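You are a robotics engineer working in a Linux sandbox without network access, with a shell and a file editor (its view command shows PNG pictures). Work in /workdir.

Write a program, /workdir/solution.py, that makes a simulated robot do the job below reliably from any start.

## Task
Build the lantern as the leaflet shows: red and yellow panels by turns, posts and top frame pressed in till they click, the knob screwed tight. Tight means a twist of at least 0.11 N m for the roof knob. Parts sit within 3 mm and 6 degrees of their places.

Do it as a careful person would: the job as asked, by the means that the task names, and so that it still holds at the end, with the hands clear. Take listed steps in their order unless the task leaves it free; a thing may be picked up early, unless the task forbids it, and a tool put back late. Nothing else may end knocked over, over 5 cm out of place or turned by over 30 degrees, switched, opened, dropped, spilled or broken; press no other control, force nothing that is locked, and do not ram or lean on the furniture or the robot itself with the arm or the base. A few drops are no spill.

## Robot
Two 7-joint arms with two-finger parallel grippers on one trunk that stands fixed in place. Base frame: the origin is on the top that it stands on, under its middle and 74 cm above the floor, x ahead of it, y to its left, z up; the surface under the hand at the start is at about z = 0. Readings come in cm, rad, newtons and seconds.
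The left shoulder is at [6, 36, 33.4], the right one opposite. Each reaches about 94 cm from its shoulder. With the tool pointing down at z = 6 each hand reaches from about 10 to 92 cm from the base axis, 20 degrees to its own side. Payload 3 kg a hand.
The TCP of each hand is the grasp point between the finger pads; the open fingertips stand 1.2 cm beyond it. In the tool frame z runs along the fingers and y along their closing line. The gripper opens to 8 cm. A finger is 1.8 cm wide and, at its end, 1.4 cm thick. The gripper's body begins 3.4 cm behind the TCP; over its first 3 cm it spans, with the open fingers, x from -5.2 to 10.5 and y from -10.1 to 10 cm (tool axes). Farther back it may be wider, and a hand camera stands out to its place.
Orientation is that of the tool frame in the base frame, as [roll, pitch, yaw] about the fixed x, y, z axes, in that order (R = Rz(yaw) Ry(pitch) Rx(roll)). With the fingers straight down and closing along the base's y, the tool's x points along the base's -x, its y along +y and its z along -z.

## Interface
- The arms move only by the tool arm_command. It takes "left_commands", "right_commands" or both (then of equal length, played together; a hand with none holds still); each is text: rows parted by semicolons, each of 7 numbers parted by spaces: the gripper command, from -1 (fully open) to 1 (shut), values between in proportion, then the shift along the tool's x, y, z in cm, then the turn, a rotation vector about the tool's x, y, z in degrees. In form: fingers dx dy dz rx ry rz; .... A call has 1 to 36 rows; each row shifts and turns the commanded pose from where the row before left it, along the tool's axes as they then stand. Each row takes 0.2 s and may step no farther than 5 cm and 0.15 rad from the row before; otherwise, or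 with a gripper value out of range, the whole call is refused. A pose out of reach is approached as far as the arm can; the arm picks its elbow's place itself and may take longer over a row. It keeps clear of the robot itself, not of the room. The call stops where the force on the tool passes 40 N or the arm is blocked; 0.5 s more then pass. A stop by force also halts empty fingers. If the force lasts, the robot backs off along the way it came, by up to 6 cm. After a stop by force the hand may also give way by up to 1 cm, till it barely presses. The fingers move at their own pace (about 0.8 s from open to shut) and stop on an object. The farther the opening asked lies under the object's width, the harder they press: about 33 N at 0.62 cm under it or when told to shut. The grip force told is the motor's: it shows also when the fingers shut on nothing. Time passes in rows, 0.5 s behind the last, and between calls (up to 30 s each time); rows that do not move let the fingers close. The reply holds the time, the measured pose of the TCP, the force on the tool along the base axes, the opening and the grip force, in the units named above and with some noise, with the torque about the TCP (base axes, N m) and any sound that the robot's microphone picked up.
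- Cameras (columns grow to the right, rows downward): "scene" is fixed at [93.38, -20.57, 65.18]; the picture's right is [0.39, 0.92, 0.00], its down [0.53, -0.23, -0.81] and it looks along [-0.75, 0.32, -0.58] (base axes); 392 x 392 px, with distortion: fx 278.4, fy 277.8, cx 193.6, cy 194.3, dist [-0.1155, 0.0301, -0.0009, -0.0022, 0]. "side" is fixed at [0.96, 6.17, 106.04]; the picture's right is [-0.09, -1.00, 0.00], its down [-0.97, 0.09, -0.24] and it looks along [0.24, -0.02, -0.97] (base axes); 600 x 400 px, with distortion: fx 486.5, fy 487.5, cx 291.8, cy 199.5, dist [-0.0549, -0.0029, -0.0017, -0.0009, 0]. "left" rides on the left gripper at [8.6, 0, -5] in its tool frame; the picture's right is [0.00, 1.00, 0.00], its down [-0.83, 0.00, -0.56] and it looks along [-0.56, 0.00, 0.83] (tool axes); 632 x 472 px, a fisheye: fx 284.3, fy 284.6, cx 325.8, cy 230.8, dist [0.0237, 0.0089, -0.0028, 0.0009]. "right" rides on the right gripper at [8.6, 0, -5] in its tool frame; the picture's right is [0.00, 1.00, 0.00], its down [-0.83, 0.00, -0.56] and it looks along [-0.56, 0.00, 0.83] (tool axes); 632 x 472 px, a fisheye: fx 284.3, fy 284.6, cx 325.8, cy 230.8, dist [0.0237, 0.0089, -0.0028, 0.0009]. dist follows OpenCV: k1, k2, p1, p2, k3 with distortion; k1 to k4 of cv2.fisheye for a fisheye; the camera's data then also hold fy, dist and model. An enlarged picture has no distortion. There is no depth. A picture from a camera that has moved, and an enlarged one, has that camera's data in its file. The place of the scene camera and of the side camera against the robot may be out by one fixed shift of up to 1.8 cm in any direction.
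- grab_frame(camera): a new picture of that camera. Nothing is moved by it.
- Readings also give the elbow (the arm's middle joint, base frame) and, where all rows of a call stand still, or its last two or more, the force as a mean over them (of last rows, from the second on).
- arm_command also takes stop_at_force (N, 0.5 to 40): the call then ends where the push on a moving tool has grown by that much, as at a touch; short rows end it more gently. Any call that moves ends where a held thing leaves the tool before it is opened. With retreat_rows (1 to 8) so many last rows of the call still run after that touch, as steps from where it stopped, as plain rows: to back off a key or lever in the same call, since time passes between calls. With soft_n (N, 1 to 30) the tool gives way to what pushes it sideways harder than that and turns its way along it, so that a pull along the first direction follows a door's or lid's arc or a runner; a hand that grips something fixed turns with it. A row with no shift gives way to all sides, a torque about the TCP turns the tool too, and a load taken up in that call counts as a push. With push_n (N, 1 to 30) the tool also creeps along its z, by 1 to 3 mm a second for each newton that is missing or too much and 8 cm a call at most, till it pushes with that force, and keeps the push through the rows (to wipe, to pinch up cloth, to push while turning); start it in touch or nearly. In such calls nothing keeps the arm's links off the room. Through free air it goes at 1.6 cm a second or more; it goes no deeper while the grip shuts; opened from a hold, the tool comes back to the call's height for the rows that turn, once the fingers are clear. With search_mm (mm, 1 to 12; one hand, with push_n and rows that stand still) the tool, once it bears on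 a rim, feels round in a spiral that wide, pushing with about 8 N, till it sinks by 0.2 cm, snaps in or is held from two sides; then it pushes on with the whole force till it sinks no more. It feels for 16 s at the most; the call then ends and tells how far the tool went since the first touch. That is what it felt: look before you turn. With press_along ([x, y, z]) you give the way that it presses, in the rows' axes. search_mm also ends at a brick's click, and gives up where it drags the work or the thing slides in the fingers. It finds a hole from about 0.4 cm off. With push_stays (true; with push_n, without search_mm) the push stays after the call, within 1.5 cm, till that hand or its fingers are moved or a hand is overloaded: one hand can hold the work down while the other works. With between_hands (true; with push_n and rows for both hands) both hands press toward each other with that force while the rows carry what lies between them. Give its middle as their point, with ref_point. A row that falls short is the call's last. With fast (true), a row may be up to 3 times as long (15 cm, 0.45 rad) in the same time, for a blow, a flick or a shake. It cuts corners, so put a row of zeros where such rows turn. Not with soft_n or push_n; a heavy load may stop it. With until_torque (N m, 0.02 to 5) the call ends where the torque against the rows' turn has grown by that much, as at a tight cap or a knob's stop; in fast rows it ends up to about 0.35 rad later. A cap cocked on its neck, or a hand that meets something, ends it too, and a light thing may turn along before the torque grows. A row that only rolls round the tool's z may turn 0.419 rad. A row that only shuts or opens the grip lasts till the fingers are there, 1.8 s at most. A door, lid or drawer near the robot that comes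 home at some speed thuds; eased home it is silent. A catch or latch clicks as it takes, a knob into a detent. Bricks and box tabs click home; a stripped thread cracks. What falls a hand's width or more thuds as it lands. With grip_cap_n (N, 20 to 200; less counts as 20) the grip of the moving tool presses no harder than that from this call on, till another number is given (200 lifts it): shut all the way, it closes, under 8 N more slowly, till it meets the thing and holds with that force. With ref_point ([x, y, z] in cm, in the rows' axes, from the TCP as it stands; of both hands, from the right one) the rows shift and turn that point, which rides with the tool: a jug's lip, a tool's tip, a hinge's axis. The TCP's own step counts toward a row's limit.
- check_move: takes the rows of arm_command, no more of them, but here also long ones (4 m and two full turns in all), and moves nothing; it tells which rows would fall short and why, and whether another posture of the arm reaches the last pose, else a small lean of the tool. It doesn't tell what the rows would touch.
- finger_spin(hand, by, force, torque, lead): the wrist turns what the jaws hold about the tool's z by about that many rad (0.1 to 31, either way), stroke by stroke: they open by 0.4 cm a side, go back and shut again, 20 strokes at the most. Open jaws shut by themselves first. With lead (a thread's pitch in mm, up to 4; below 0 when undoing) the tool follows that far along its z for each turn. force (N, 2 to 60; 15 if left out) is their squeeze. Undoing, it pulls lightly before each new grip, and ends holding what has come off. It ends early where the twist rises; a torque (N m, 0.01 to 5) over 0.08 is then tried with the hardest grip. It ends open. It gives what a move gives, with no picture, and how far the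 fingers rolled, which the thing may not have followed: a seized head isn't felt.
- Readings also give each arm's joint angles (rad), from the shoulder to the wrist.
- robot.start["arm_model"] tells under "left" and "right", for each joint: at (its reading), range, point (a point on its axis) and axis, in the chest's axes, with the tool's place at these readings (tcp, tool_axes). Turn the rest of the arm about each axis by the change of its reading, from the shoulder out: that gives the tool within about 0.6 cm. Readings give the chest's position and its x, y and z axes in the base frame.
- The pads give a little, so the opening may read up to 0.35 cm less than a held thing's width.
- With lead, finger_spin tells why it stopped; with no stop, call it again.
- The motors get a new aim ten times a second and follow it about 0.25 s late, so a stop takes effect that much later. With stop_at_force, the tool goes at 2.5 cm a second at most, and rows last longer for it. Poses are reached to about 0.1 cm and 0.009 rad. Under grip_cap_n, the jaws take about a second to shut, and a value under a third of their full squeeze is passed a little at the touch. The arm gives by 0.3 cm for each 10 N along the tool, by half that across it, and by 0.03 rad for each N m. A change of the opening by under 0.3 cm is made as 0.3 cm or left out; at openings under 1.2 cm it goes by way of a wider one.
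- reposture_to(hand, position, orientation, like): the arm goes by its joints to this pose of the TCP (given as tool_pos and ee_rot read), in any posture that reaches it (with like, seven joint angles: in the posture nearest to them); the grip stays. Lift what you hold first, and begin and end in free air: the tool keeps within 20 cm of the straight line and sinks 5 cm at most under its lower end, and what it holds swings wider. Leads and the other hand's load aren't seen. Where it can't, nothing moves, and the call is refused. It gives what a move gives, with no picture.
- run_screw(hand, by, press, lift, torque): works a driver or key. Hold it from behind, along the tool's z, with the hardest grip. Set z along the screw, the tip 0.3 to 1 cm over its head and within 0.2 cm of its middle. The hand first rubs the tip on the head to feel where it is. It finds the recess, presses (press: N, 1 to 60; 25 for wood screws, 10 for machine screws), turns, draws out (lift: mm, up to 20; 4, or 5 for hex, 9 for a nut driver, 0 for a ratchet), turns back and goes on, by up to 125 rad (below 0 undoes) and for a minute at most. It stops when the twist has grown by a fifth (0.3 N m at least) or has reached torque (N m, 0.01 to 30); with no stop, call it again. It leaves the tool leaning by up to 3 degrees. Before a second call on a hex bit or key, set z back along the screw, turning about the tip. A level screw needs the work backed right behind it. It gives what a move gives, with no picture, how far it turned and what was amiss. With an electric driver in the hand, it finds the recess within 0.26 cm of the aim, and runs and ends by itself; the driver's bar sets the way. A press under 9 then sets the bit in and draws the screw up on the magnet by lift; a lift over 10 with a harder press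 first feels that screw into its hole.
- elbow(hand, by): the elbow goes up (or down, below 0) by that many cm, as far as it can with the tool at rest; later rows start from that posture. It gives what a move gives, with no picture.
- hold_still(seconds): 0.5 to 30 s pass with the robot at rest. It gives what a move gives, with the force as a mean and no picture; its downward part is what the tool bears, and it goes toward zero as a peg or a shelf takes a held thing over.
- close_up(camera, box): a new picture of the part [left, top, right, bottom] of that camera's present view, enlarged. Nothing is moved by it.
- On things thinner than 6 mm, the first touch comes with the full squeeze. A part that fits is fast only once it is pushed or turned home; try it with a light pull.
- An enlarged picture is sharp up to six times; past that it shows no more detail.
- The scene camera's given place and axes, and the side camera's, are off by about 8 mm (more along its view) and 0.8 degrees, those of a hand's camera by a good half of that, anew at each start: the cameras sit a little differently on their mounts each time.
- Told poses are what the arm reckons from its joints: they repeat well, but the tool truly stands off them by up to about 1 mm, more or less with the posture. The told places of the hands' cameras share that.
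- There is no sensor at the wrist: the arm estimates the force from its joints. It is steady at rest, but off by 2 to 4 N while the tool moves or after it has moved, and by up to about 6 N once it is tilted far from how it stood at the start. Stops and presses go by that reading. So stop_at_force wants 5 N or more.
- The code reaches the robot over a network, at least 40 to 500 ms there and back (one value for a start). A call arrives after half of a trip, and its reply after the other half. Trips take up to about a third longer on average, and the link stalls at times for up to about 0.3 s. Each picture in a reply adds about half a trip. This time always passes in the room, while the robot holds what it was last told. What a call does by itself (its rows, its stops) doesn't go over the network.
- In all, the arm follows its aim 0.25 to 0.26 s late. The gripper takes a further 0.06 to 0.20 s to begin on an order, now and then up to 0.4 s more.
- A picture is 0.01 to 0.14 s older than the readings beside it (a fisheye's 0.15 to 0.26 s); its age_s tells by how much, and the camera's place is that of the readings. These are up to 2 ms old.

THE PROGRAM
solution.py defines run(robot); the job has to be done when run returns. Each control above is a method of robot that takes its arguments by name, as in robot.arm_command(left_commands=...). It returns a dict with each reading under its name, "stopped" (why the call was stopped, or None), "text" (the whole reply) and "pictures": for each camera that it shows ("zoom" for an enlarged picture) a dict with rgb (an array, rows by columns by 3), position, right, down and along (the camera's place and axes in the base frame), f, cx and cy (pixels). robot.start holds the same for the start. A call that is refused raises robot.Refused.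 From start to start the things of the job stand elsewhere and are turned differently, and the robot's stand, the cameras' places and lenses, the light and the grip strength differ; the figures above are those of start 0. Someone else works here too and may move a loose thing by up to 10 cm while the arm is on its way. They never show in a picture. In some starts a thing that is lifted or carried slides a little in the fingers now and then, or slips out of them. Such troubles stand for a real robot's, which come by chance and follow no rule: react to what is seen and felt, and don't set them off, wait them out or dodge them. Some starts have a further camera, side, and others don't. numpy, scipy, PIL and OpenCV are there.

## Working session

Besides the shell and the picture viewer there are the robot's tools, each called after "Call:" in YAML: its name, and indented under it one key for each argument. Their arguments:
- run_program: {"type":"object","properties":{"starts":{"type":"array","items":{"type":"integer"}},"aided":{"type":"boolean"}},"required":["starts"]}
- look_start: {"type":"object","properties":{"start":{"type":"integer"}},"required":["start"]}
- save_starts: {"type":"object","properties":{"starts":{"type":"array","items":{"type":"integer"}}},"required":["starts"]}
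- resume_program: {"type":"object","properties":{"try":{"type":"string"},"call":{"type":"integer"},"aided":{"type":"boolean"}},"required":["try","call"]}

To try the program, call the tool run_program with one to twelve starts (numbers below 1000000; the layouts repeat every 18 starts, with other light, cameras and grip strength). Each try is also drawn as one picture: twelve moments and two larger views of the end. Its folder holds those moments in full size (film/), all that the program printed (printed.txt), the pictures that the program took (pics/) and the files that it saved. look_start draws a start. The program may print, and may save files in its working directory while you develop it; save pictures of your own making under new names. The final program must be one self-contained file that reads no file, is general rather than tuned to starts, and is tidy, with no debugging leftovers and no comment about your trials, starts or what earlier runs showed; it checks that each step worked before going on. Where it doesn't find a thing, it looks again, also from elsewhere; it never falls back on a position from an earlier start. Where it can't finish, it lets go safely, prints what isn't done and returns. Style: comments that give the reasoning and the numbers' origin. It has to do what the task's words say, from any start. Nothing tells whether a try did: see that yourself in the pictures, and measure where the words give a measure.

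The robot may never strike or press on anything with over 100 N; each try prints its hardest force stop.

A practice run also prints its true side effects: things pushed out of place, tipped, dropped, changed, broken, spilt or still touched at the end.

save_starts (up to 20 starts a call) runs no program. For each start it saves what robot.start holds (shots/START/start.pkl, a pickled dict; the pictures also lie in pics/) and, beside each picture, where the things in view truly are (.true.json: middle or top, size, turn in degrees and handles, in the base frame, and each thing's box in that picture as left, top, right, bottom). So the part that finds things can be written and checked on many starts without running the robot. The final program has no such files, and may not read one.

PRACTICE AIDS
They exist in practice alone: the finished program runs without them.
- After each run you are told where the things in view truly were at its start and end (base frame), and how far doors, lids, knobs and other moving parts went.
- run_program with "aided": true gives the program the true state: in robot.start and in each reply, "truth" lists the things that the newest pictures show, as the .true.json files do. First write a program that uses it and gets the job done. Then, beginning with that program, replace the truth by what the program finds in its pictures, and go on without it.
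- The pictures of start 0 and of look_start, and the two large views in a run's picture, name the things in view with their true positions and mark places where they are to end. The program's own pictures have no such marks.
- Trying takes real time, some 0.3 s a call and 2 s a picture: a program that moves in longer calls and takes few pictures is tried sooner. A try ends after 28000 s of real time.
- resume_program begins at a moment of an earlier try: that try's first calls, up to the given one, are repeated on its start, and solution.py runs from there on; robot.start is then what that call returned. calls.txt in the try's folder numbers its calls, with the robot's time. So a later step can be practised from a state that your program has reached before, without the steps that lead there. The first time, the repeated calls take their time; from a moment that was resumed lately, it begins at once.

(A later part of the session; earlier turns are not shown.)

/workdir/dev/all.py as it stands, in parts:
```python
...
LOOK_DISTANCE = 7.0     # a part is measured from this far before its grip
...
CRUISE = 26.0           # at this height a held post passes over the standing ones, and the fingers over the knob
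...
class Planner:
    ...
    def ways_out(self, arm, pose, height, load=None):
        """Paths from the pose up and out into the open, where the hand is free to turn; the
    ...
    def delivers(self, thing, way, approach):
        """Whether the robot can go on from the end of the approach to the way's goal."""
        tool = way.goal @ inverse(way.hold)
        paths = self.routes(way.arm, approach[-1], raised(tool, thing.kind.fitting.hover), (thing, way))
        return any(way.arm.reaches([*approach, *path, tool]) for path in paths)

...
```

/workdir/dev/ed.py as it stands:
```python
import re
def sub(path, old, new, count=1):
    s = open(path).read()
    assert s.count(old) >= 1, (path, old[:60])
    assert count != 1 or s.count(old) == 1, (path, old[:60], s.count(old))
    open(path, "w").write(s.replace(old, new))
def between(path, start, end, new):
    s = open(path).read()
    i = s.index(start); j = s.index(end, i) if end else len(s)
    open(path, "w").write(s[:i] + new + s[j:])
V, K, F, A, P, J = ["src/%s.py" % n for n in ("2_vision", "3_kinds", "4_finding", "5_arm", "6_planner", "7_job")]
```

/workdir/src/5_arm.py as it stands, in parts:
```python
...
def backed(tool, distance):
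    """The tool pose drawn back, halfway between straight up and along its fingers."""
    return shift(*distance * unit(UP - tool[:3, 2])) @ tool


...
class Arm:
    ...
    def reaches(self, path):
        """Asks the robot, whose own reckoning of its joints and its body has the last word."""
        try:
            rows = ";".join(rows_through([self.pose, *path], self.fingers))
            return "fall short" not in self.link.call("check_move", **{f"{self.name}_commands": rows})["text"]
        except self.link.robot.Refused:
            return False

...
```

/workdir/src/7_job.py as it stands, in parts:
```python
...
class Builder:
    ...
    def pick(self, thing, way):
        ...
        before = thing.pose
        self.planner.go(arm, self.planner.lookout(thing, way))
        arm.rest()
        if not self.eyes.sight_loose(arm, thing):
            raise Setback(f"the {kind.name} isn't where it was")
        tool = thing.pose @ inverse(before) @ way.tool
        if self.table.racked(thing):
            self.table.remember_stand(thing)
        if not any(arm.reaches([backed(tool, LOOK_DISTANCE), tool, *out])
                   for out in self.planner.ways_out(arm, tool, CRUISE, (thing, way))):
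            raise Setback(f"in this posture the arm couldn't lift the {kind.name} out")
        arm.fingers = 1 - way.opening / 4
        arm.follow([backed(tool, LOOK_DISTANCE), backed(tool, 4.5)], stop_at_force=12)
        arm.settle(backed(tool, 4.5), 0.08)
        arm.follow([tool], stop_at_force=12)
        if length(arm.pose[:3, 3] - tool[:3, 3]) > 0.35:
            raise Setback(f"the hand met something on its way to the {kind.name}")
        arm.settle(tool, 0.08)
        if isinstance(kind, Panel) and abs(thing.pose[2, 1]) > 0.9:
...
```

```bash
cd /workdir && cp -r src src_bak9 && python3 - <<'E'
exec(open("dev/ed.py").read())
sub(J,'''        if not any(arm.reaches([backed(tool, LOOK_DISTANCE), tool, *out])
                   for out in self.planner.ways_out(arm, tool, CRUISE, (thing, way))):
            raise''','''        approach, outs = [backed(tool, LOOK_DISTANCE), tool], self.planner.ways_out(arm, tool, CRUISE, (thing, way))
        if not any(arm.reaches(approach + out) for out in outs) and not self.planner.delivers(thing, way, approach):
            raise''')
E
python3 dev/build.py
```

```text
2552 lines
```

Call:
run_program:
  starts: [144,147,150,153,155,161]

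```text
start 144: the program ran to its end; ended at 1805 s after 1432 calls; force stops 0; side effects: none; picture: runs/047_start144/film.png
truly, at the start (base frame, cm): lantern base middle [31.3, 5.1, 1.2], turned -92.0 degrees; candle holder middle [0.1, 24.0, 1.4], turned 71.0 degrees; battery candle middle [10.7, 21.0, 3.5], turned 17.0 degrees; fish panel middle [19.4, 40.5, 6.1], turned -90.0 degrees; blossom panel middle [28.0, 40.5, 6.1], turned -90.0 degrees; fish panel middle [23.6, 40.5, 6.1], turned -90.0 degrees; blossom panel middle [32.2, 40.5, 6.1], turned -90.0 degrees; fish panel middle [36.4, 40.5, 6.1], turned -90.0 degrees; blossom panel middle [40.4, 40.5, 6.1], turned -90.0 degrees; lantern roof middle [31.5, -16.3, 2.9], turned -90.0 degrees; lantern post middle [17.6, -30.6, 6.7], turned -90.0 degrees; lantern post middle [21.8, -30.6, 6.7], turned -90.0 degrees; lantern post middle [26.0, -30.6, 6.7], turned -90.0 degrees; lantern post middle [30.2, -30.6, 6.7], turned -90.0 degrees; lantern post middle [34.4, -30.6, 6.7], turned -90.0 degrees; lantern post middle [38.6, -30.5, 6.7], turned -90.0 degrees
truly, at the end (base frame, cm): lantern base middle [31.3, 5.0, 1.2], turned -89.0 degrees; fish panel middle [26.1, 4.9, 6.7], turned -89.0 degrees; blossom panel middle [28.8, 9.0, 6.7], turned -149.0 degrees; fish panel middle [33.9, 9.5, 6.7], turned -29.0 degrees; blossom panel middle [28.7, 0.0, 6.7], turned 151.0 degrees; fish panel middle [34.1, 0.5, 6.7], turned -148.0 degrees; blossom panel middle [36.6, 5.0, 6.7], turned -89.0 degrees; lantern roof middle [31.4, 4.9, 15.9], turned 109.0 degrees; lantern post middle [26.1, 7.8, 7.3], turned 150.0 degrees; lantern post middle [31.2, 11.0, 7.3], turned -118.0 degrees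; lantern post middle [26.2, 1.8, 7.3], turned -163.0 degrees; lantern post middle [36.6, 2.1, 7.3], turned -118.0 degrees; lantern post middle [36.5, 8.1, 7.3], turned -43.0 degrees; lantern post middle [31.5, -1.0, 7.3], turned -44.0 degrees; top frame middle [31.3, 5.0, 15.8], turned -149.0 degrees; roof knob middle [31.3, 5.0, 20.1], turned -57.0 degrees
The lantern is built.

start 147: the program ran to its end; ended at 1486 s after 1089 calls; force stops 0; side effects: none; picture: runs/047_start147/film.png
truly, at the start (base frame, cm): lantern base middle [33.5, -0.4, 1.2], turned -92.0 degrees; candle holder middle [9.5, -3.6, 1.4], turned -133.0 degrees; battery candle middle [46.9, 44.3, 3.5], turned 135.0 degrees; fish panel middle [23.0, 35.3, 6.1], turned -91.0 degrees; blossom panel middle [31.7, 35.2, 6.1], turned -91.0 degrees; fish panel middle [27.2, 35.2, 6.1], turned -91.0 degrees; blossom panel middle [35.9, 35.1, 6.1], turned -91.0 degrees; fish panel middle [40.1, 35.1, 6.1], turned -91.0 degrees; blossom panel middle [44.0, 35.0, 6.1], turned -91.0 degrees; lantern roof middle [36.5, -22.2, 2.9], turned -90.0 degrees; lantern post middle [22.5, -36.5, 6.7], turned -90.0 degrees; lantern post middle [26.7, -36.5, 6.7], turned -90.0 degrees; lantern post middle [30.9, -36.5, 6.7], turned -90.0 degrees; lantern post middle [35.1, -36.5, 6.7], turned -90.0 degrees; lantern post middle [39.3, -36.5, 6.7], turned -90.0 degrees; lantern post middle [43.5, -36.5, 6.7], turned -90.0 degrees
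truly, at the end (base frame, cm): lantern base middle [33.6, -0.1, 1.2], turned -87.0 degrees; candle holder middle [33.7, -0.2, 2.6], turned 165.0 degrees; battery candle middle [33.7, -0.2, 5.0], turned -177.0 degrees; fish panel middle [36.2, 4.9, 6.7], turned -27.0 degrees; blossom panel middle [38.4, 0.0, 6.7], turned -87.0 degrees; fish panel middle [36.2, -4.1, 6.7], turned 33.0 degrees; blossom panel middle [31.2, -4.7, 6.7], turned -27.0 degrees; fish panel middle [28.8, -0.3, 6.7], turned -87.0 degrees; blossom panel middle [30.7, 4.2, 6.7], turned 33.0 degrees; lantern roof middle [33.5, -0.1, 15.9], turned -178.0 degrees; lantern post middle [38.9, -2.9, 7.3], turned -133.0 degrees; lantern post middle [38.7, 3.1, 7.3], turned -103.0 degrees; lantern post middle [33.3, 5.9, 7.3], turned -133.0 degrees; lantern post middle [28.3, 2.7, 7.3], turned -28.0 degrees; lantern post middle [33.9, -6.1, 7.3], turned -59.0 degrees; lantern post middle [28.5, -3.3, 7.3], turned -13.0 degrees
The lantern is built.

start 150: the program ran to its end; ended at 1490 s after 1122 calls; force stops 1, the hardest at 40 N; side effects: none; picture: runs/047_start150/film.png
truly, at the start (base frame, cm): lantern base middle [35.8, 0.6, 1.2], turned -85.0 degrees; candle holder middle [60.6, 40.7, 1.4], turned -104.0 degrees; battery candle middle [13.2, 25.3, 3.5], turned -119.0 degrees; fish panel middle [24.4, 35.5, 6.1], turned -90.0 degrees; blossom panel middle [33.1, 35.5, 6.1], turned -90.0 degrees; fish panel middle [28.6, 35.5, 6.1], turned -90.0 degrees; blossom panel middle [37.3, 35.5, 6.1], turned -90.0 degrees; fish panel middle [41.5, 35.5, 6.1], turned -90.0 degrees; blossom panel middle [45.4, 35.5, 6.1], turned -90.0 degrees; lantern roof middle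 [36.1, -21.6, 2.9], turned -89.0 degrees; lantern post middle [22.4, -36.2, 6.7], turned -89.0 degrees; lantern post middle [26.6, -36.1, 6.7], turned -89.0 degrees; lantern post middle [30.8, -36.0, 6.7], turned -89.0 degrees; lantern post middle [35.0, -36.0, 6.7], turned -89.0 degrees; lantern post middle [39.2, -35.9, 6.7], turned -89.0 degrees; lantern post middle [43.4, -35.8, 6.7], turned -89.0 degrees
truly, at the end (base frame, cm): lantern base middle [35.9, 0.9, 1.2], turned -85.0 degrees; candle holder middle [35.8, 0.9, 2.6], turned -142.0 degrees; battery candle middle [35.9, 0.8, 5.0], turned -173.0 degrees; fish panel middle [38.9, -3.4, 6.7], turned -145.0 degrees; blossom panel middle [41.1, 1.3, 6.7], turned -84.0 degrees; fish panel middle [38.0, 5.6, 6.7], turned -25.0 degrees; blossom panel middle [33.8, -3.9, 6.7], turned 156.0 degrees; fish panel middle [30.7, 0.4, 6.7], turned -85.0 degrees; blossom panel middle [32.6, 5.5, 6.7], turned 35.0 degrees; lantern roof middle [35.8, 1.0, 15.9], turned -6.0 degrees; lantern post middle [40.8, 4.4, 7.3], turned -10.0 degrees; lantern post middle [35.3, 6.9, 7.3], turned -144.0 degrees; lantern post middle [30.4, 3.4, 7.3], turned 80.0 degrees; lantern post middle [36.4, -5.1, 7.3], turned -145.0 degrees; lantern post middle [31.0, -2.6, 7.3], turned -70.0 degrees; top frame middle [35.9, 0.9, 15.8], turned -85.0 degrees
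The right arm keeps its posture: it found no way there; nothing moved
Trying again: in this posture the arm couldn't lift the candle out.
Trying again: in this posture the arm couldn't lift the red panel out.
The lantern is built.

start 153: the program ran to its end; ended at 1702 s after 1237 calls; force stops 0; side effects: none; picture: runs/047_start153/film.png
truly, at the start (base frame, cm): lantern base middle [27.5, 5.7, 1.2], turned -88.0 degrees; candle holder middle [9.4, 20.1, 1.4], turned -74.0 degrees; battery candle middle [12.9, -0.9, 3.5], turned -32.0 degrees; fish panel middle [19.4, 40.5, 6.1], turned -90.0 degrees; blossom panel middle [28.1, 40.5, 6.1], turned -90.0 degrees; fish panel middle [23.6, 40.5, 6.1], turned -90.0 degrees; blossom panel middle [32.3, 40.5, 6.1], turned -90.0 degrees; fish panel middle [36.5, 40.5, 6.1], turned -90.0 degrees; blossom panel middle [40.4, 40.5, 6.1], turned -90.0 degrees; lantern roof middle [31.5, -17.2, 2.9], turned -90.0 degrees; lantern post middle [17.5, -31.5, 6.7], turned -90.0 degrees; lantern post middle [21.7, -31.5, 6.7], turned -90.0 degrees; lantern post middle [25.9, -31.5, 6.7], turned -90.0 degrees; lantern post middle [30.1, -31.5, 6.7], turned -90.0 degrees; lantern post middle [34.3, -31.5, 6.7], turned -90.0 degrees; lantern post middle [38.5, -31.5, 6.7], turned -90.0 degrees
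truly, at the end (base frame, cm): lantern base middle [27.5, 5.8, 1.2], turned -87.0 degrees; battery candle middle [27.6, 5.8, 5.0], turned -179.0 degrees; fish panel middle [22.3, 5.5, 6.7], turned -86.0 degrees; blossom panel middle [24.5, 10.5, 6.7], turned -147.0 degrees; fish panel middle [29.9, 10.5, 6.7], turned -26.0 degrees; blossom panel middle [25.1, 1.2, 6.7], turned 154.0 degrees; fish panel middle [30.1, 1.8, 6.7], turned -147.0 degrees; blossom panel middle [32.7, 6.0, 6.7], turned -86.0 degrees; lantern roof middle [27.5, 5.9, 15.9], turned 108.0 degrees; lantern post middle [22.2, 8.5, 7.3], turned 152.0 degrees; lantern post middle [27.2, 11.8, 7.3], turned -132.0 degrees; lantern post middle [32.6, 9.1, 7.3], turned -180.0 degrees; lantern post middle [32.9, 3.1, 7.3], turned 137.0 degrees; lantern post middle [22.5, 2.5, 7.3], turned -11.0 degrees; lantern post middle [27.9, -0.2, 7.3], turned -26.0 degrees; top frame middle [27.5, 5.8, 15.8], turned -147.0 degrees
Trying again: the yellow panel isn't where it was.
The lantern is built.

start 155: the program ran to its end; ended at 1443 s after 961 calls; force stops 0; side effects: none; picture: runs/047_start155/film.png
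truly, at the start (base frame, cm): lantern base middle [36.5, 5.5, 1.2], turned -87.0 degrees; candle holder middle [20.2, 13.4, 1.4], turned 142.0 degrees; battery candle middle [18.7, 40.3, 3.5], turned 101.0 degrees; fish panel middle [29.4, 40.5, 6.1], turned -90.0 degrees; blossom panel middle [38.0, 40.5, 6.1], turned -90.0 degrees; fish panel middle [33.6, 40.5, 6.1], turned -90.0 degrees; blossom panel middle [42.2, 40.5, 6.1], turned -90.0 degrees; fish panel middle [46.4, 40.5, 6.1], turned -90.0 degrees; blossom panel middle [50.4, 40.5, 6.1], turned -90.0 degrees; lantern roof middle [40.9, -15.8, 2.9], turned 6.0 degrees; lantern post middle [27.5, -31.5, 6.7], turned -90.0 degrees; lantern post middle [31.7, -31.5, 6.7], turned -90.0 degrees; lantern post middle [35.9, -31.5, 6.7], turned -90.0 degrees; lantern post middle [40.1, -31.5, 6.7], turned -90.0 degrees; lantern post middle [44.3, -31.5, 6.7], turned -90.0 degrees; lantern post middle [48.5, -31.5, 6.7], turned -90.0 degrees
truly, at the end (base frame, cm): lantern base middle [36.4, 5.3, 1.2], turned -85.0 degrees; candle holder middle [36.4, 5.3, 2.6], turned -142.0 degrees; battery candle middle [36.5, 5.3, 5.0], turned 31.0 degrees; fish panel middle [38.6, 10.0, 6.7], turned 155.0 degrees; blossom panel middle [33.3, 9.9, 6.7], turned -145.0 degrees; fish panel middle [39.2, 1.4, 6.7], turned -145.0 degrees; blossom panel middle [41.2, 5.8, 6.7], turned 95.0 degrees; fish panel middle [31.2, 4.8, 6.7], turned 96.0 degrees; blossom panel middle [34.2, 0.6, 6.7], turned 155.0 degrees; lantern roof middle [36.5, 5.3, 15.9], turned -61.0 degrees; lantern post middle [35.9, 11.3, 7.3], turned -175.0 degrees; lantern post middle [41.8, 2.8, 7.3], turned 111.0 degrees; lantern post middle [41.3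, 8.8, 7.3], turned 80.0 degrees; lantern post middle [31.0, 7.8, 7.3], turned 142.0 degrees; lantern post middle [36.9, -0.6, 7.3], turned 171.0 degrees; lantern post middle [31.5, 1.9, 7.3], turned 65.0 degrees
The lantern is built.

start 161: the program ran to its end; ended at 1800 s after 1183 calls; force stops 0; side effects: none; picture: runs/047_start161/film.png
truly, at the start (base frame, cm): lantern base middle [27.8, -5.6, 1.2], turned -84.0 degrees; candle holder middle [42.5, 37.6, 1.4], turned -62.0 degrees; battery candle middle [0.2, 11.6, 3.5], turned -55.0 degrees; fish panel middle [19.4, 30.4, 6.1], turned -89.0 degrees; blossom panel middle [27.5, 30.4, 6.1], turned -89.0 degrees; fish panel middle [23.6, 30.4, 6.1], turned -89.0 degrees; blossom panel middle [31.7, 30.5, 6.1], turned -89.0 degrees; fish panel middle [35.9, 30.5, 6.1], turned -89.0 degrees; blossom panel middle [40.4, 30.6, 6.1], turned -89.0 degrees; lantern roof middle [31.1, -26.2, 2.9], turned 95.0 degrees; lantern post middle [17.5, -41.5, 6.7], turned -90.0 degrees; lantern post middle [21.7, -41.5, 6.7], turned -90.0 degrees; lantern post middle [25.9, -41.5, 6.7], turned -90.0 degrees; lantern post middle [30.1, -41.5, 6.7], turned -90.0 degrees; lantern post middle [34.3, -41.5, 6.7], turned -90.0 degrees; lantern post middle [38.5, -41.5, 6.7], turned -90.0 degrees
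truly, at the end (base frame, cm): lantern base middle [27.8, -5.5, 1.2], turned -82.0 degrees; candle holder middle [27.8, -5.6, 2.6], turned -133.0 degrees; battery candle middle [27.8, -5.6, 5.0], turned -90.0 degrees; fish panel middle [25.9, -10.4, 6.7], turned 159.0 degrees; blossom panel middle [23.1, -6.3, 6.7], turned -82.0 degrees; fish panel middle [24.6, -1.5, 6.7], turned -142.0 degrees; blossom panel middle [31.1, -9.6, 6.7], turned -141.0 degrees; fish panel middle [32.6, -4.8, 6.7], turned 98.0 degrees; blossom panel middle [29.7, -0.7, 6.7], turned -22.0 degrees; lantern roof middle [27.9, -5.6, 15.9], turned 2.0 degrees; lantern post middle [23.1, -9.3, 7.3], turned 23.0 degrees; lantern post middle [32.5, -1.8, 7.3], turned -7.0 degrees; lantern post middle [26.9, 0.4, 7.3], turned -32.0 degrees; lantern post middle [28.7, -11.5, 7.3], turned -55.0 degrees; lantern post middle [33.4, -7.7, 7.3], turned -21.0 degrees; lantern post middle [22.2, -3.3, 7.3], turned -22.0 degrees
Trying again: the post slipped out.
The lantern is built.
```

```bash
cd /workdir; cat src/3_kinds.py
```

```text
# ------------------------------------------------------------------------------------------------
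# The things on the table. All sizes were measured in enlarged pictures. Each thing's frame has its
# origin in the middle of its foot, z up, and x through a corner or along the width.
# ------------------------------------------------------------------------------------------------

def band(radius, low, high, eye, contrast):
    """The two borders of a painted band round a cylinder, on the side that faces the eye."""
    facing = circle(1, 0, 24) @ unit(eye * [1, 1, 0]) > 0.4
    return joined([chosen(ring(radius, height, contrast, 24)._replace(across=np.tile(way * UP, (24, 1))), facing)
                   for height, way in ((low, -1), (high, 1))])


def discs(radii, height, size):
    """Rings of spheres that fill a flat round body."""
    return np.vstack([balls(circle(r, height, max(1, int(4.5 * r / size))), size) for r in radii])


def column(radius, low, high):
    return balls(lattice([0], [0], np.linspace(low, high, 2 + int((high - low) / radius))), radius)


def rectangle(half_x, half_y, height, count):
    run = np.linspace(-1, 1, count)
    return np.vstack([lattice(run * half_x, [-half_y, half_y], [height]),
                      lattice([-half_x, half_x], run * half_y, [height])])


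def lying(axis_height, slope=0.0):
    """The rest pose of a round part on its side, its foot's middle at the given height."""
    return shift(0, 0, axis_height) @ turn("y", 90 + slope)


def upside_down(height):
    return shift(0, 0, height) @ turn("y", 180)


STANDING = np.eye(4)
ALL_ROUND = tuple(range(0, 360, 15))

# A place to take a part: a frame on it with y along the closing line, the part's width there, the
# turns of that frame about the part's axis that are as good, and how much the grip is disliked.
Grip = namedtuple("Grip", "frame width spins cost")

# How a part goes home: how far it sinks from the first touch, the height above its seat from which
# it is aimed, the push (N), and whether it clicks.
Fitting = namedtuple("Fitting", "depth hover force clicks")


def grips(heights, width, spins=ALL_ROUND, cost=0.0):
    """The first height is the best. Higher ones hold less deep, but keep the hand farther from what is below."""
    return [Grip(shift(0, 0, height), width, spins, cost + np.clip(2 * (height - heights[0]), 0, 3)
                 + 0.3 * max(0, heights[0] - height)) for height in heights]


class Kind:
    """marks: (colour, +1 or -1, points) where a colour should or should not show.
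    colours: all that it shows, so that no other thing is found in it.
    rests: the poses in which it can lie on a flat top. period: its symmetry about z (0: round).
    twins: turns that leave its colours where they are, so that only its edges tell them apart.
    spare_grips: further places to take it once it has fallen."""
    colours = ("red", "brown", "gold", "amber", "straw")
    rests, twins, spare_grips = (STANDING,), (), []
    period = 0
    signed = True       # whether its edges have a known bright side

    @property
    def middle(self):
        return self.spheres[:, :3].mean(0)

    @property
    def small(self):
        """Small parts may land in any of several ways."""
        return len(self.rests) > 1

    def centred(self, rest):
        """The rest pose with the part's middle over the origin."""
        return shift(*-apply(rest, self.middle[None])[0, :2]) @ rest

    def outline(self, eye):
        """The edges that show from the eye, all in the kind's own frame."""
        raise NotImplementedError

    def facing(self, poses, eyes):
        """How well it shows from the eye: 1, or down to 0 for a flat thing that is seen edge-on."""
        return 1.0


class Tray(Kind):
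    name, period = "tray", 180
    half, floor = (14.0, 14.25), 0.6
    marks = [("blue", 1, np.vstack([rectangle(13.5, 13.75, 0.9, 7), rectangle(11.5, 11.75, 0.6, 4)])),
             ("blue", -1, rectangle(14.7, 14.95, 0.9, 7))]
    spheres = balls(rectangle(13.8, 14.05, 1.15, 41), 0.4)


class Leaflet(Kind):
    """The board leans back at 57 degrees. Its frame lies under its top edge, x toward its back."""
    name, period = "leaflet", 360
    board = shift(-17.2) @ turn("y", -57)
    marks = [("pale", 1, apply(board, np.vstack([lattice([0.8, 30.7], np.linspace(-20, 20, 7), [0]),
                                                 lattice(np.linspace(3, 28, 5), [-20.3, 20.3], [0])]))),
             ("pale", -1, apply(board, np.vstack([lattice([-1.2], np.linspace(-20, 20, 9), [0]),
                                                  lattice([1, 4, 7], [-23, 23], [0])])))]
    spheres = balls(np.vstack([apply(board, lattice(np.linspace(1, 30.5, 15), np.linspace(-20, 20, 19), [-0.8])),
                               lattice(np.arange(-15, 2, 2.2), np.linspace(-20, 20, 19), [-1.0])]), 1.5)


class Base(Kind):
    name, period, colours = "base", 60, ("brown", "amber")
    top = 2.4
    marks = [("brown", 1, np.vstack([circle(3.8, 2.4, 6), circle(7.2, 2.2, 6), circle(6.2, 2.2, 6, 30)])),
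             ("brown", -1, np.vstack([circle(9.6, 0.6, 6), circle(8.4, 0.6, 6, 30)])),
             ("blue", -1, circle(3.2, 2.4, 6, 30))]
    spheres = discs([3.5, 5.4, 7.0], 1.2, 1.15)
    # The dark insides of the holes and slots begin below the 0.15 cm chamfers.
    openings = sixfold(moved_edges(shift(6), ring(0.41, 2.25, OFF_DARK, 12)),
                       *(moved_edges(turn("z", 30), line([5.196 + 0.18 * side, -1.9, 2.25],
                                                         [5.196 + 0.18 * side, 1.9, 2.25],
                                                         [side, 0, 0], OFF_DARK, 7)) for side in (-1, 1)))

    def outline(self, eye):
        return joined([self.openings, silhouette([(8.5, 0), (8.5, 1.1), (7.85, 1.11), (7.85, 2.3)], eye, OFF_WARM,
                                                 hexagon=True)])


class Holder(Kind):
    name, rests, twins = "candle holder", (STANDING, lying(2.25)), (upside_down(2.8),)
    marks = [("gold", 1, np.vstack([circle(1.9, 2.5, 8), circle(1.9, 0.3, 8)])),
             ("gold", -1, np.vstack([circle(3.4, 1.4, 10)]))]
    spheres = np.vstack([discs([1.55], z, 0.7) for z in (0.7, 1.4, 2.1)])
    # The fingertips have to stay above the base, so the low grips serve only to move or turn it.
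    grips = grips([2.6, 1.4, 0.4], 4.5) + grips([3.0], 4.5, cost=2.2)
    fitting = Fitting(1.2, 3.5, 10, False)

    def outline(self, eye):
        outside = silhouette([(2.15, 0), (2.25, 0.1), (2.25, 2.8)], eye, OFF_GOLD)
        return joined([outside, ring(1.89, 2.7, OFF_DARK, 30)]) if eye[2] > 4 else outside


class Candle(Kind):
    name, rests, signed = "candle", (STANDING, lying(1.8)), False
    # The body hardly differs from the table in colour, so the small flame has to give it away.
    marks = [("amber", 1, lattice([0], [0], [5.5, 5.9])),
             ("amber", -1, np.vstack([circle(1.4, 5.0, 8), circle(1.2, 1.0, 4)]))]
    spheres = np.vstack([discs([1.1], z, 0.7) for z in (0.7, 1.8, 3.0, 4.1)] + [column(0.45, 5.2, 6.6)])
    grips, spare_grips = grips([4.05, 4.6], 3.6), grips([2.5, 1.0], 3.6, cost=1.0)
    fitting = Fitting(2.5, 5.5, 12, False)

    def outline(self, eye):
        return silhouette([(1.7, 0), (1.8, 0.1), (1.8, 5.0)], eye, (-0.4, 0.2, 1.2))


class Post(Kind):
    name, rests, twins = "post", (STANDING, lying(0.6)), (upside_down(12.4),)
    marks = [("red", 1, lattice([0], [0], np.linspace(2.6, 9.6, 8))),
             ("red", -1, np.vstack([circle(1.3, z, 4) for z in (3, 6, 9)])),
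             ("red", -1, lattice([0], [0], [0.3, 11.9]))]
    spheres = np.vstack([column(0.6, 1.8, 10.6), column(0.4, 0.4, 1.0), column(0.3, 11.4, 11.8)])
    grips, spare_grips = grips([9.4, 10.0, 10.6], 1.2), grips([7.5, 5.0, 2.2], 1.2, cost=2.0)
    fitting = Fitting(1.2, 4.2, 22, True)   # it snaps at 13 to 15 N

    def outline(self, eye):
        whole = silhouette([(0.6, 1.2), (0.6, 11.2), (0.3, 11.21), (0.3, 11.85), (0.15, 12.1)], eye, OFF_RED)
        return joined([whole._replace(contrast=np.where(whole.points[:, 2:] > 11.205, OFF_GOLD, OFF_RED)),
                       band(0.62, 1.75, 2.1, eye, ONTO_RED), band(0.62, 10.25, 10.6, eye, ONTO_RED)])


class Panel(Kind):
    period = 180
    rests, twins = (STANDING, lying(0.15) @ turn("z", 90), lying(2.2)), (upside_down(12.1),)
    spheres = balls(lattice(np.linspace(-1.85, 1.85, 6), [0], np.linspace(0.35, 10.65, 15)), 0.35)
    # Only a grip on its faces fits between the posts. It is aimed from above their tops.
    spare_grips = grips([6.5, 4.0, 1.5], 0.3, (0, 180), 2.0) + grips([8.3, 7.0, 5.5, 4.0, 2.5, 1.0], 4.4, (90, 270), 3.0)
    grips = grips([8.9, 9.6, 10.3], 0.3, (0, 180)) + grips([9.6, 10.3, 11.0], 4.4, (90, 270), 2.0)
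    fitting = Fitting(1.2, 15.0, 12, False)

    def __init__(self, name, colour):
        self.name = name
        self.marks = [(colour, 1, lattice([-1.4, 1.4], [0], np.linspace(2.2, 9.9, 6))),
                      (colour, -1, np.vstack([lattice([-2.6, 2.6], [0], [3, 6, 9]),
                                              lattice([-1, 1], [0], [0.6, 11.5])]))]

    def facing(self, poses, eyes):
        sight = unit(eyes - poses[..., :3, 3] - 5.5 * poses[..., :3, 2])
        return np.clip((np.abs((sight * poses[..., :3, 1]).sum(-1)) - 0.1) / 0.25, 0, 1)

    def outline(self, eye):
        if abs(eye[1]) > 1.5:
            # The painted field in its dark rim shows the same whatever stands behind the panel.
            # The rim is wider at the foot, which tells the two ends apart.
            y, onto_rim = 0.15 * np.sign(eye[1]), (-0.8, -0.2, 0.0)
            return joined([line([x, y, 1.8], [x, y, 10.4], [x, 0, 0], onto_rim, 20) for x in (-1.94, 1.94)]
                          + [line([-1.6, y, 1.45], [1.6, y, 1.45], -UP, onto_rim, 10),
                             line([-1.6, y, 10.72], [1.6, y, 10.72], UP, onto_rim, 10),
                             line([-1.8, y * np.sign(eye[2]), 0], [1.8, y * np.sign(eye[2]), 0], -UP, OFF_DARK_RIM, 14)])
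        # Held by its faces, it shows its own hand's camera only the near side of its rim.
        x = 2.2 * np.sign(eye[0])
        return joined([line([x, y, 0.3], [x, y, 10.7], [0, y, 0], OFF_DARK_RIM, 18) for y in (-0.15, 0.15)]
                      + [line([x, -0.05, 0], [x, 0.05, 0], -UP, OFF_DARK_RIM, 10)])


class Slot(Kind):
    """An empty place in the panels' rack, in the frame of a panel that stands in it."""
    name = "slot"
    spheres = balls(lattice(range(-2, 3), [0], [1]), 0.7)

    def outline(self, eye):
        return joined([line([-2.1, y, 1.6], [2.1, y, 1.6], [0, y, 0], OFF_DARK, 10) for y in (-0.2, 0.2)]
                      + [line([x, -0.1, 1.6], [x, 0.1, 1.6], [x, 0, 0], OFF_DARK, 4) for x in (-2.3, 2.3)]
                      + [line([x, -0.4, 1.6], [x, 0.4, 1.6], [-x, 0, 0], OFF_DARK, 4) for x in (-2.6, 2.6)])


class Frame(Kind):
    name, period, colours = "top frame", 60, ("brown", "gold", "amber")
    marks = [("brown", 1, np.vstack([circle(6.9, 0.8, 6), circle(5.5, 0.8, 6, 30)])),
             ("brown", -1, np.vstack([circle(8.6, 0.6, 6), circle(7.6, 0.6, 6, 30)])),
             ("brown", -1, circle(3.1, 0.7, 6, 30))]
    spheres = np.vstack([balls(sixfold(*(line([r, 0, 0.6], [r * 0.58, r * 0.72, 0.6], UP, UP, 6) for r in (5.7, 6.9)),
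                                       line([1.6, 0, 0.6], [4.8, 0, 0.6], UP, UP, 4)).points, 0.6),
                         column(1.1, 1.1, 2.2), column(0.3, 3.4, 6.5)])
    grips, fitting = grips([3.7], 2.2), Fitting(1.0, 3.0, 35, True)
    holes = sixfold(moved_edges(shift(6), ring(0.35, 1.2, OFF_DARK, 12)))

    def outline(self, eye):
        return joined([self.holes, silhouette([(7.6, 0), (7.6, 1.2)], eye, OFF_WARM, hexagon=True),
                       silhouette([(0.3, 3.6), (0.3, 6.8)], eye, OFF_GOLD)])


class Roof(Kind):
    name = "roof"
    marks = [("red", 1, np.vstack([circle(7.4, 0.6, 10), circle(4.0, 1.5, 6)])),
             ("red", -1, circle(9.6, 0.3, 12))]
    spheres = np.vstack([discs([r], z, size) for r, z, size in
                         ((8.0, 0.3, 0.5), (7.0, 0.2, 0.6), (5.8, 0.3, 0.7), (4.4, 0.6, 0.9), (2.6, 1.0, 1.3),
                          (0.8, 2.6, 0.7), (0.8, 3.9, 0.7))])
    grips, fitting = grips([4.6], 3.0), Fitting(3.0, 7.5, 15, False)

    def outline(self, eye):
        return joined([silhouette([(8.6, 0), (8.6, 0.35)], eye, OFF_WARM), ring(0.35, 4.6, OFF_DARK, 16),
                       silhouette([(1.5, 3.2), (1.5, 4.6)], eye, (0.3, -1.0, 0.6))])      # gold on red


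class Knob(Kind):
    name, rests = "knob", (STANDING, lying(1.28))
    profile = [(0.86, 0), (1.28, 0.3), (1.28, 1.6), (0.5, 2.33), (0.75, 2.75), (0.63, 3.23), (0.02, 3.8)]
    marks = [("gold", 1, np.vstack([circle(0.9, 0.5, 4), circle(0.9, 1.4, 4, 45), lattice([0], [0], [2.4, 2.8, 3.2])])),
             ("gold", -1, np.vstack([circle(2.1, 1.0, 6), circle(1.4, 3.0, 6), lattice([0], [0], [-0.8, 4.4])]))]
    spheres = np.vstack([discs([0.68], z, 0.6) for z in (0.6, 1.3)] + [column(0.7, 2.4, 3.0)])
    # A lying knob can also be taken from foot to tip, where its sides can't be reached.
    grips = grips([1.45, 1.9], 2.55) + [Grip(shift(0, 0, 1.9) @ turn("y", -90) @ turn("z", yaw), 3.8, (0,), 3.0)
                                        for yaw in (-90, 90)]
    fitting = Fitting(0.36, 2.5, 6, False)

    def outline(self, eye):
        return silhouette(self.profile, eye, OFF_GOLD)


TRAY, LEAFLET, BASE, HOLDER, CANDLE, POST = Tray(), Leaflet(), Base(), Holder(), Candle(), Post()
RED, YELLOW = Panel("red panel", "red"), Panel("yellow panel", "straw")
SLOT, FRAME, ROOF, KNOB = Slot(), Frame(), Roof(), Knob()

# The parts in the leaflet's order, with their seats on the base. The knob's is where its thread starts.
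HOLES = [turn("z", 60 * k) @ shift(6, 0, 1.2) for k in range(6)]
SLOTS = [turn("z", 30 + 60 * k) @ shift(5.196, 0, 1.2) @ turn("z", 90) for k in range(6)]
STEPS = [(HOLDER, [shift(0, 0, 1.2)]), (CANDLE, [shift(0, 0, 1.5)]), (POST, HOLES), (RED, SLOTS[0::2]),
         (YELLOW, SLOTS[1::2]), (FRAME, [shift(0, 0, 12.4)]), (ROOF, [shift(0, 0, 13.6)]),
         (KNOB, [shift(0, 0, 18.81)])]


class Upper(Kind):
    """A part whose foot is hidden up to some height."""

    def __init__(self, kind, height):
        self.kind, self.height, self.name, self.signed = kind, height, kind.name, kind.signed

    def outline(self, eye):
        whole = self.kind.outline(eye)
        return chosen(whole, whole.points[:, 2] >= self.height)


class Lantern(Kind):
    """The lantern as far as it is built; its parts are (kind, seat) pairs, the base first."""
    name, period = "lantern", 60

    def __init__(self, parts=((BASE, STANDING),)):
        self.parts = parts
        self.spheres = np.vstack([moved_balls(seat, kind.spheres) for kind, seat in parts])
        # Seen from above, the highest of the wide parts hides all under it.
        top, seat = [part for part in parts if part[0] in (BASE, FRAME, ROOF)][-1]
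        self.marks = [(colour, sign, apply(seat, points)) for colour, sign, points in top.marks]
        self.shown = [(top, seat)]
        if top is BASE:
            # Against the red panels, only the posts' tops stand out.
            post = Upper(POST, 9.0) if parts[-1][0] in (RED, YELLOW) else POST
            self.shown += [(post, seat) for kind, seat in parts if kind is POST]

    def has(self, kind, seat):
        return any(other is kind and length(place[:3, 3] - seat[:3, 3]) < 1 for other, place in self.parts)

    def outline(self, eye):
        return joined([moved_edges(seat, kind.outline(apply(inverse(seat), eye[None])[0]))
                       for kind, seat in self.shown])
```

```bash
cd /workdir && cat dev/bench.txt; cat dev/bs.sh; ls dev; ls runs/047_start147/film
```

```text
_call = Link.call
_LAST = {}
def _state(reply):
    t = reply.get("truth") or []
    for o in t:
        if "base" in o["name"]: _LAST["base"] = o
        if o["name"] == "lantern roof": _LAST["roof"] = o
        if "knob" in o["name"]: _LAST["knob"] = o
    if "base" not in _LAST: return ""
    c = np.array(_LAST["base"]["centre"][:2])
    for o in t:
        if "panel" in o["name"] and "tray" not in o["name"]:
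            d = np.array(o["centre"][:2]) - c
            _LAST[int(round((heading(np.r_[d, 0]) - _LAST["base"]["yaw"] - 30) / 60)) % 6] = "%+d" % (o["tilt"] * (1 if length(d) > 5.2 else -1)) if o["tilt"] else " 0"
    seen = {o["name"] for o in t}
    return "P[%s] n%d B%s y%d t%d R%s K%s" % (" ".join(_LAST.get(k, " ?") for k in range(6)), sum("panel" in o["name"] for o in t), _LAST["base"]["centre"][:2], _LAST["base"]["yaw"], _LAST["base"]["tilt"],
        _LAST["roof"]["centre"] if "lantern roof" in seen else "-", (_LAST["knob"]["centre"], _LAST["knob"]["tilt"]) if "roof knob" in seen else "-")
def _logged(self, control, **arguments):
    reply = _call(self, control, **arguments)
    if control not in ("check_move", "grab_frame", "close_up") and _LAST.get("on"):
        h = _LAST["on"]
        note("      @", control[:4], "%.1f" % reply["clock"], reply[h + "_tool_pos"], "F", reply[h + "_contact_force"], "w%.2f" % reply[h + "_gripper_width"], _state(reply))
    return reply
Link.call = _logged
_lower = Builder.lower
def _lowering(self, thing, offsets):
    _LAST["on"] = self.held.arm.name
    return _lower(self, thing, offsets)
Builder.lower = _lowering
def run(robot):
    b = _restore(robot)
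    for s in b.table.stands[POST]: pass
    b.table.racks = balls(np.vstack([*apply(np.array(b.table.stands[POST]), UP[None]), *apply(np.array(b.table.stands[RED]), SLOT.spheres[:, :3])]), 0.7)
    try: b.install(KNOB, dict(STEPS)[KNOB])
    except Unfinished as r: print("Stopped", r)
    _state(robot.grab_frame(camera="scene"))
    for arm in b.arms:
        b.planner.go(arm, shift(*b.table.lantern.pose[:2, 3] + (-3, 24 * arm.side), 24) @ downward(90 * arm.side - 20 * arm.side, -20) )
        print(_state(robot.grab_frame(camera=arm.name)))
d=${1:-$(ls -d /workdir/runs/* | tail -1)}
grep -v "fit#\|truth\|settle" $d/log.txt | awk '/ @ /{last=$0; p=$0; sub(/.*P\[/,"",p); sub(/\].*/,"",p); if(p!=q){print; last=""}; q=p; next} /stroke|pulled|pushed|touch|regrip/{if(last!="" && $2!="regrip")print last; last=""} {print}' | cut -c1-190 | sed -n '/gripped knob/,$p'
all.py
bench.txt
bs.sh
build.py
cal.pkl
collect.py
cp.py
ed.py
exlib.py
exlib2.py
geo.py
h3.txt
harness.txt
kin.py
lg.py
lg.sh
m.py
m1.py
m2.py
m3.py
m4.py
m5.py
m6.py
m7.py
m8.py
m9.py
mont.py
mount0r.npy
mount16l.npy
mount16r.npy
probe1.txt
racks.py
rf.py
stops.pkl
sv.py
t1.py
t10.py
t11.py
t12.py
t2.py
t3.py
t4.py
t5.py
t6.py
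t7.py
t8.py
t9.py
truth.pkl
truth.py
v1.py
v2.py
v3.py
worlds.pkl
00_0s.png
01_50s.png
02_91s.png
03_157s.png
04_227s.png
05_357s.png
06_494s.png
07_720s.png
08_844s.png
09_1041s.png
10_1227s.png
11_1486s.png
```

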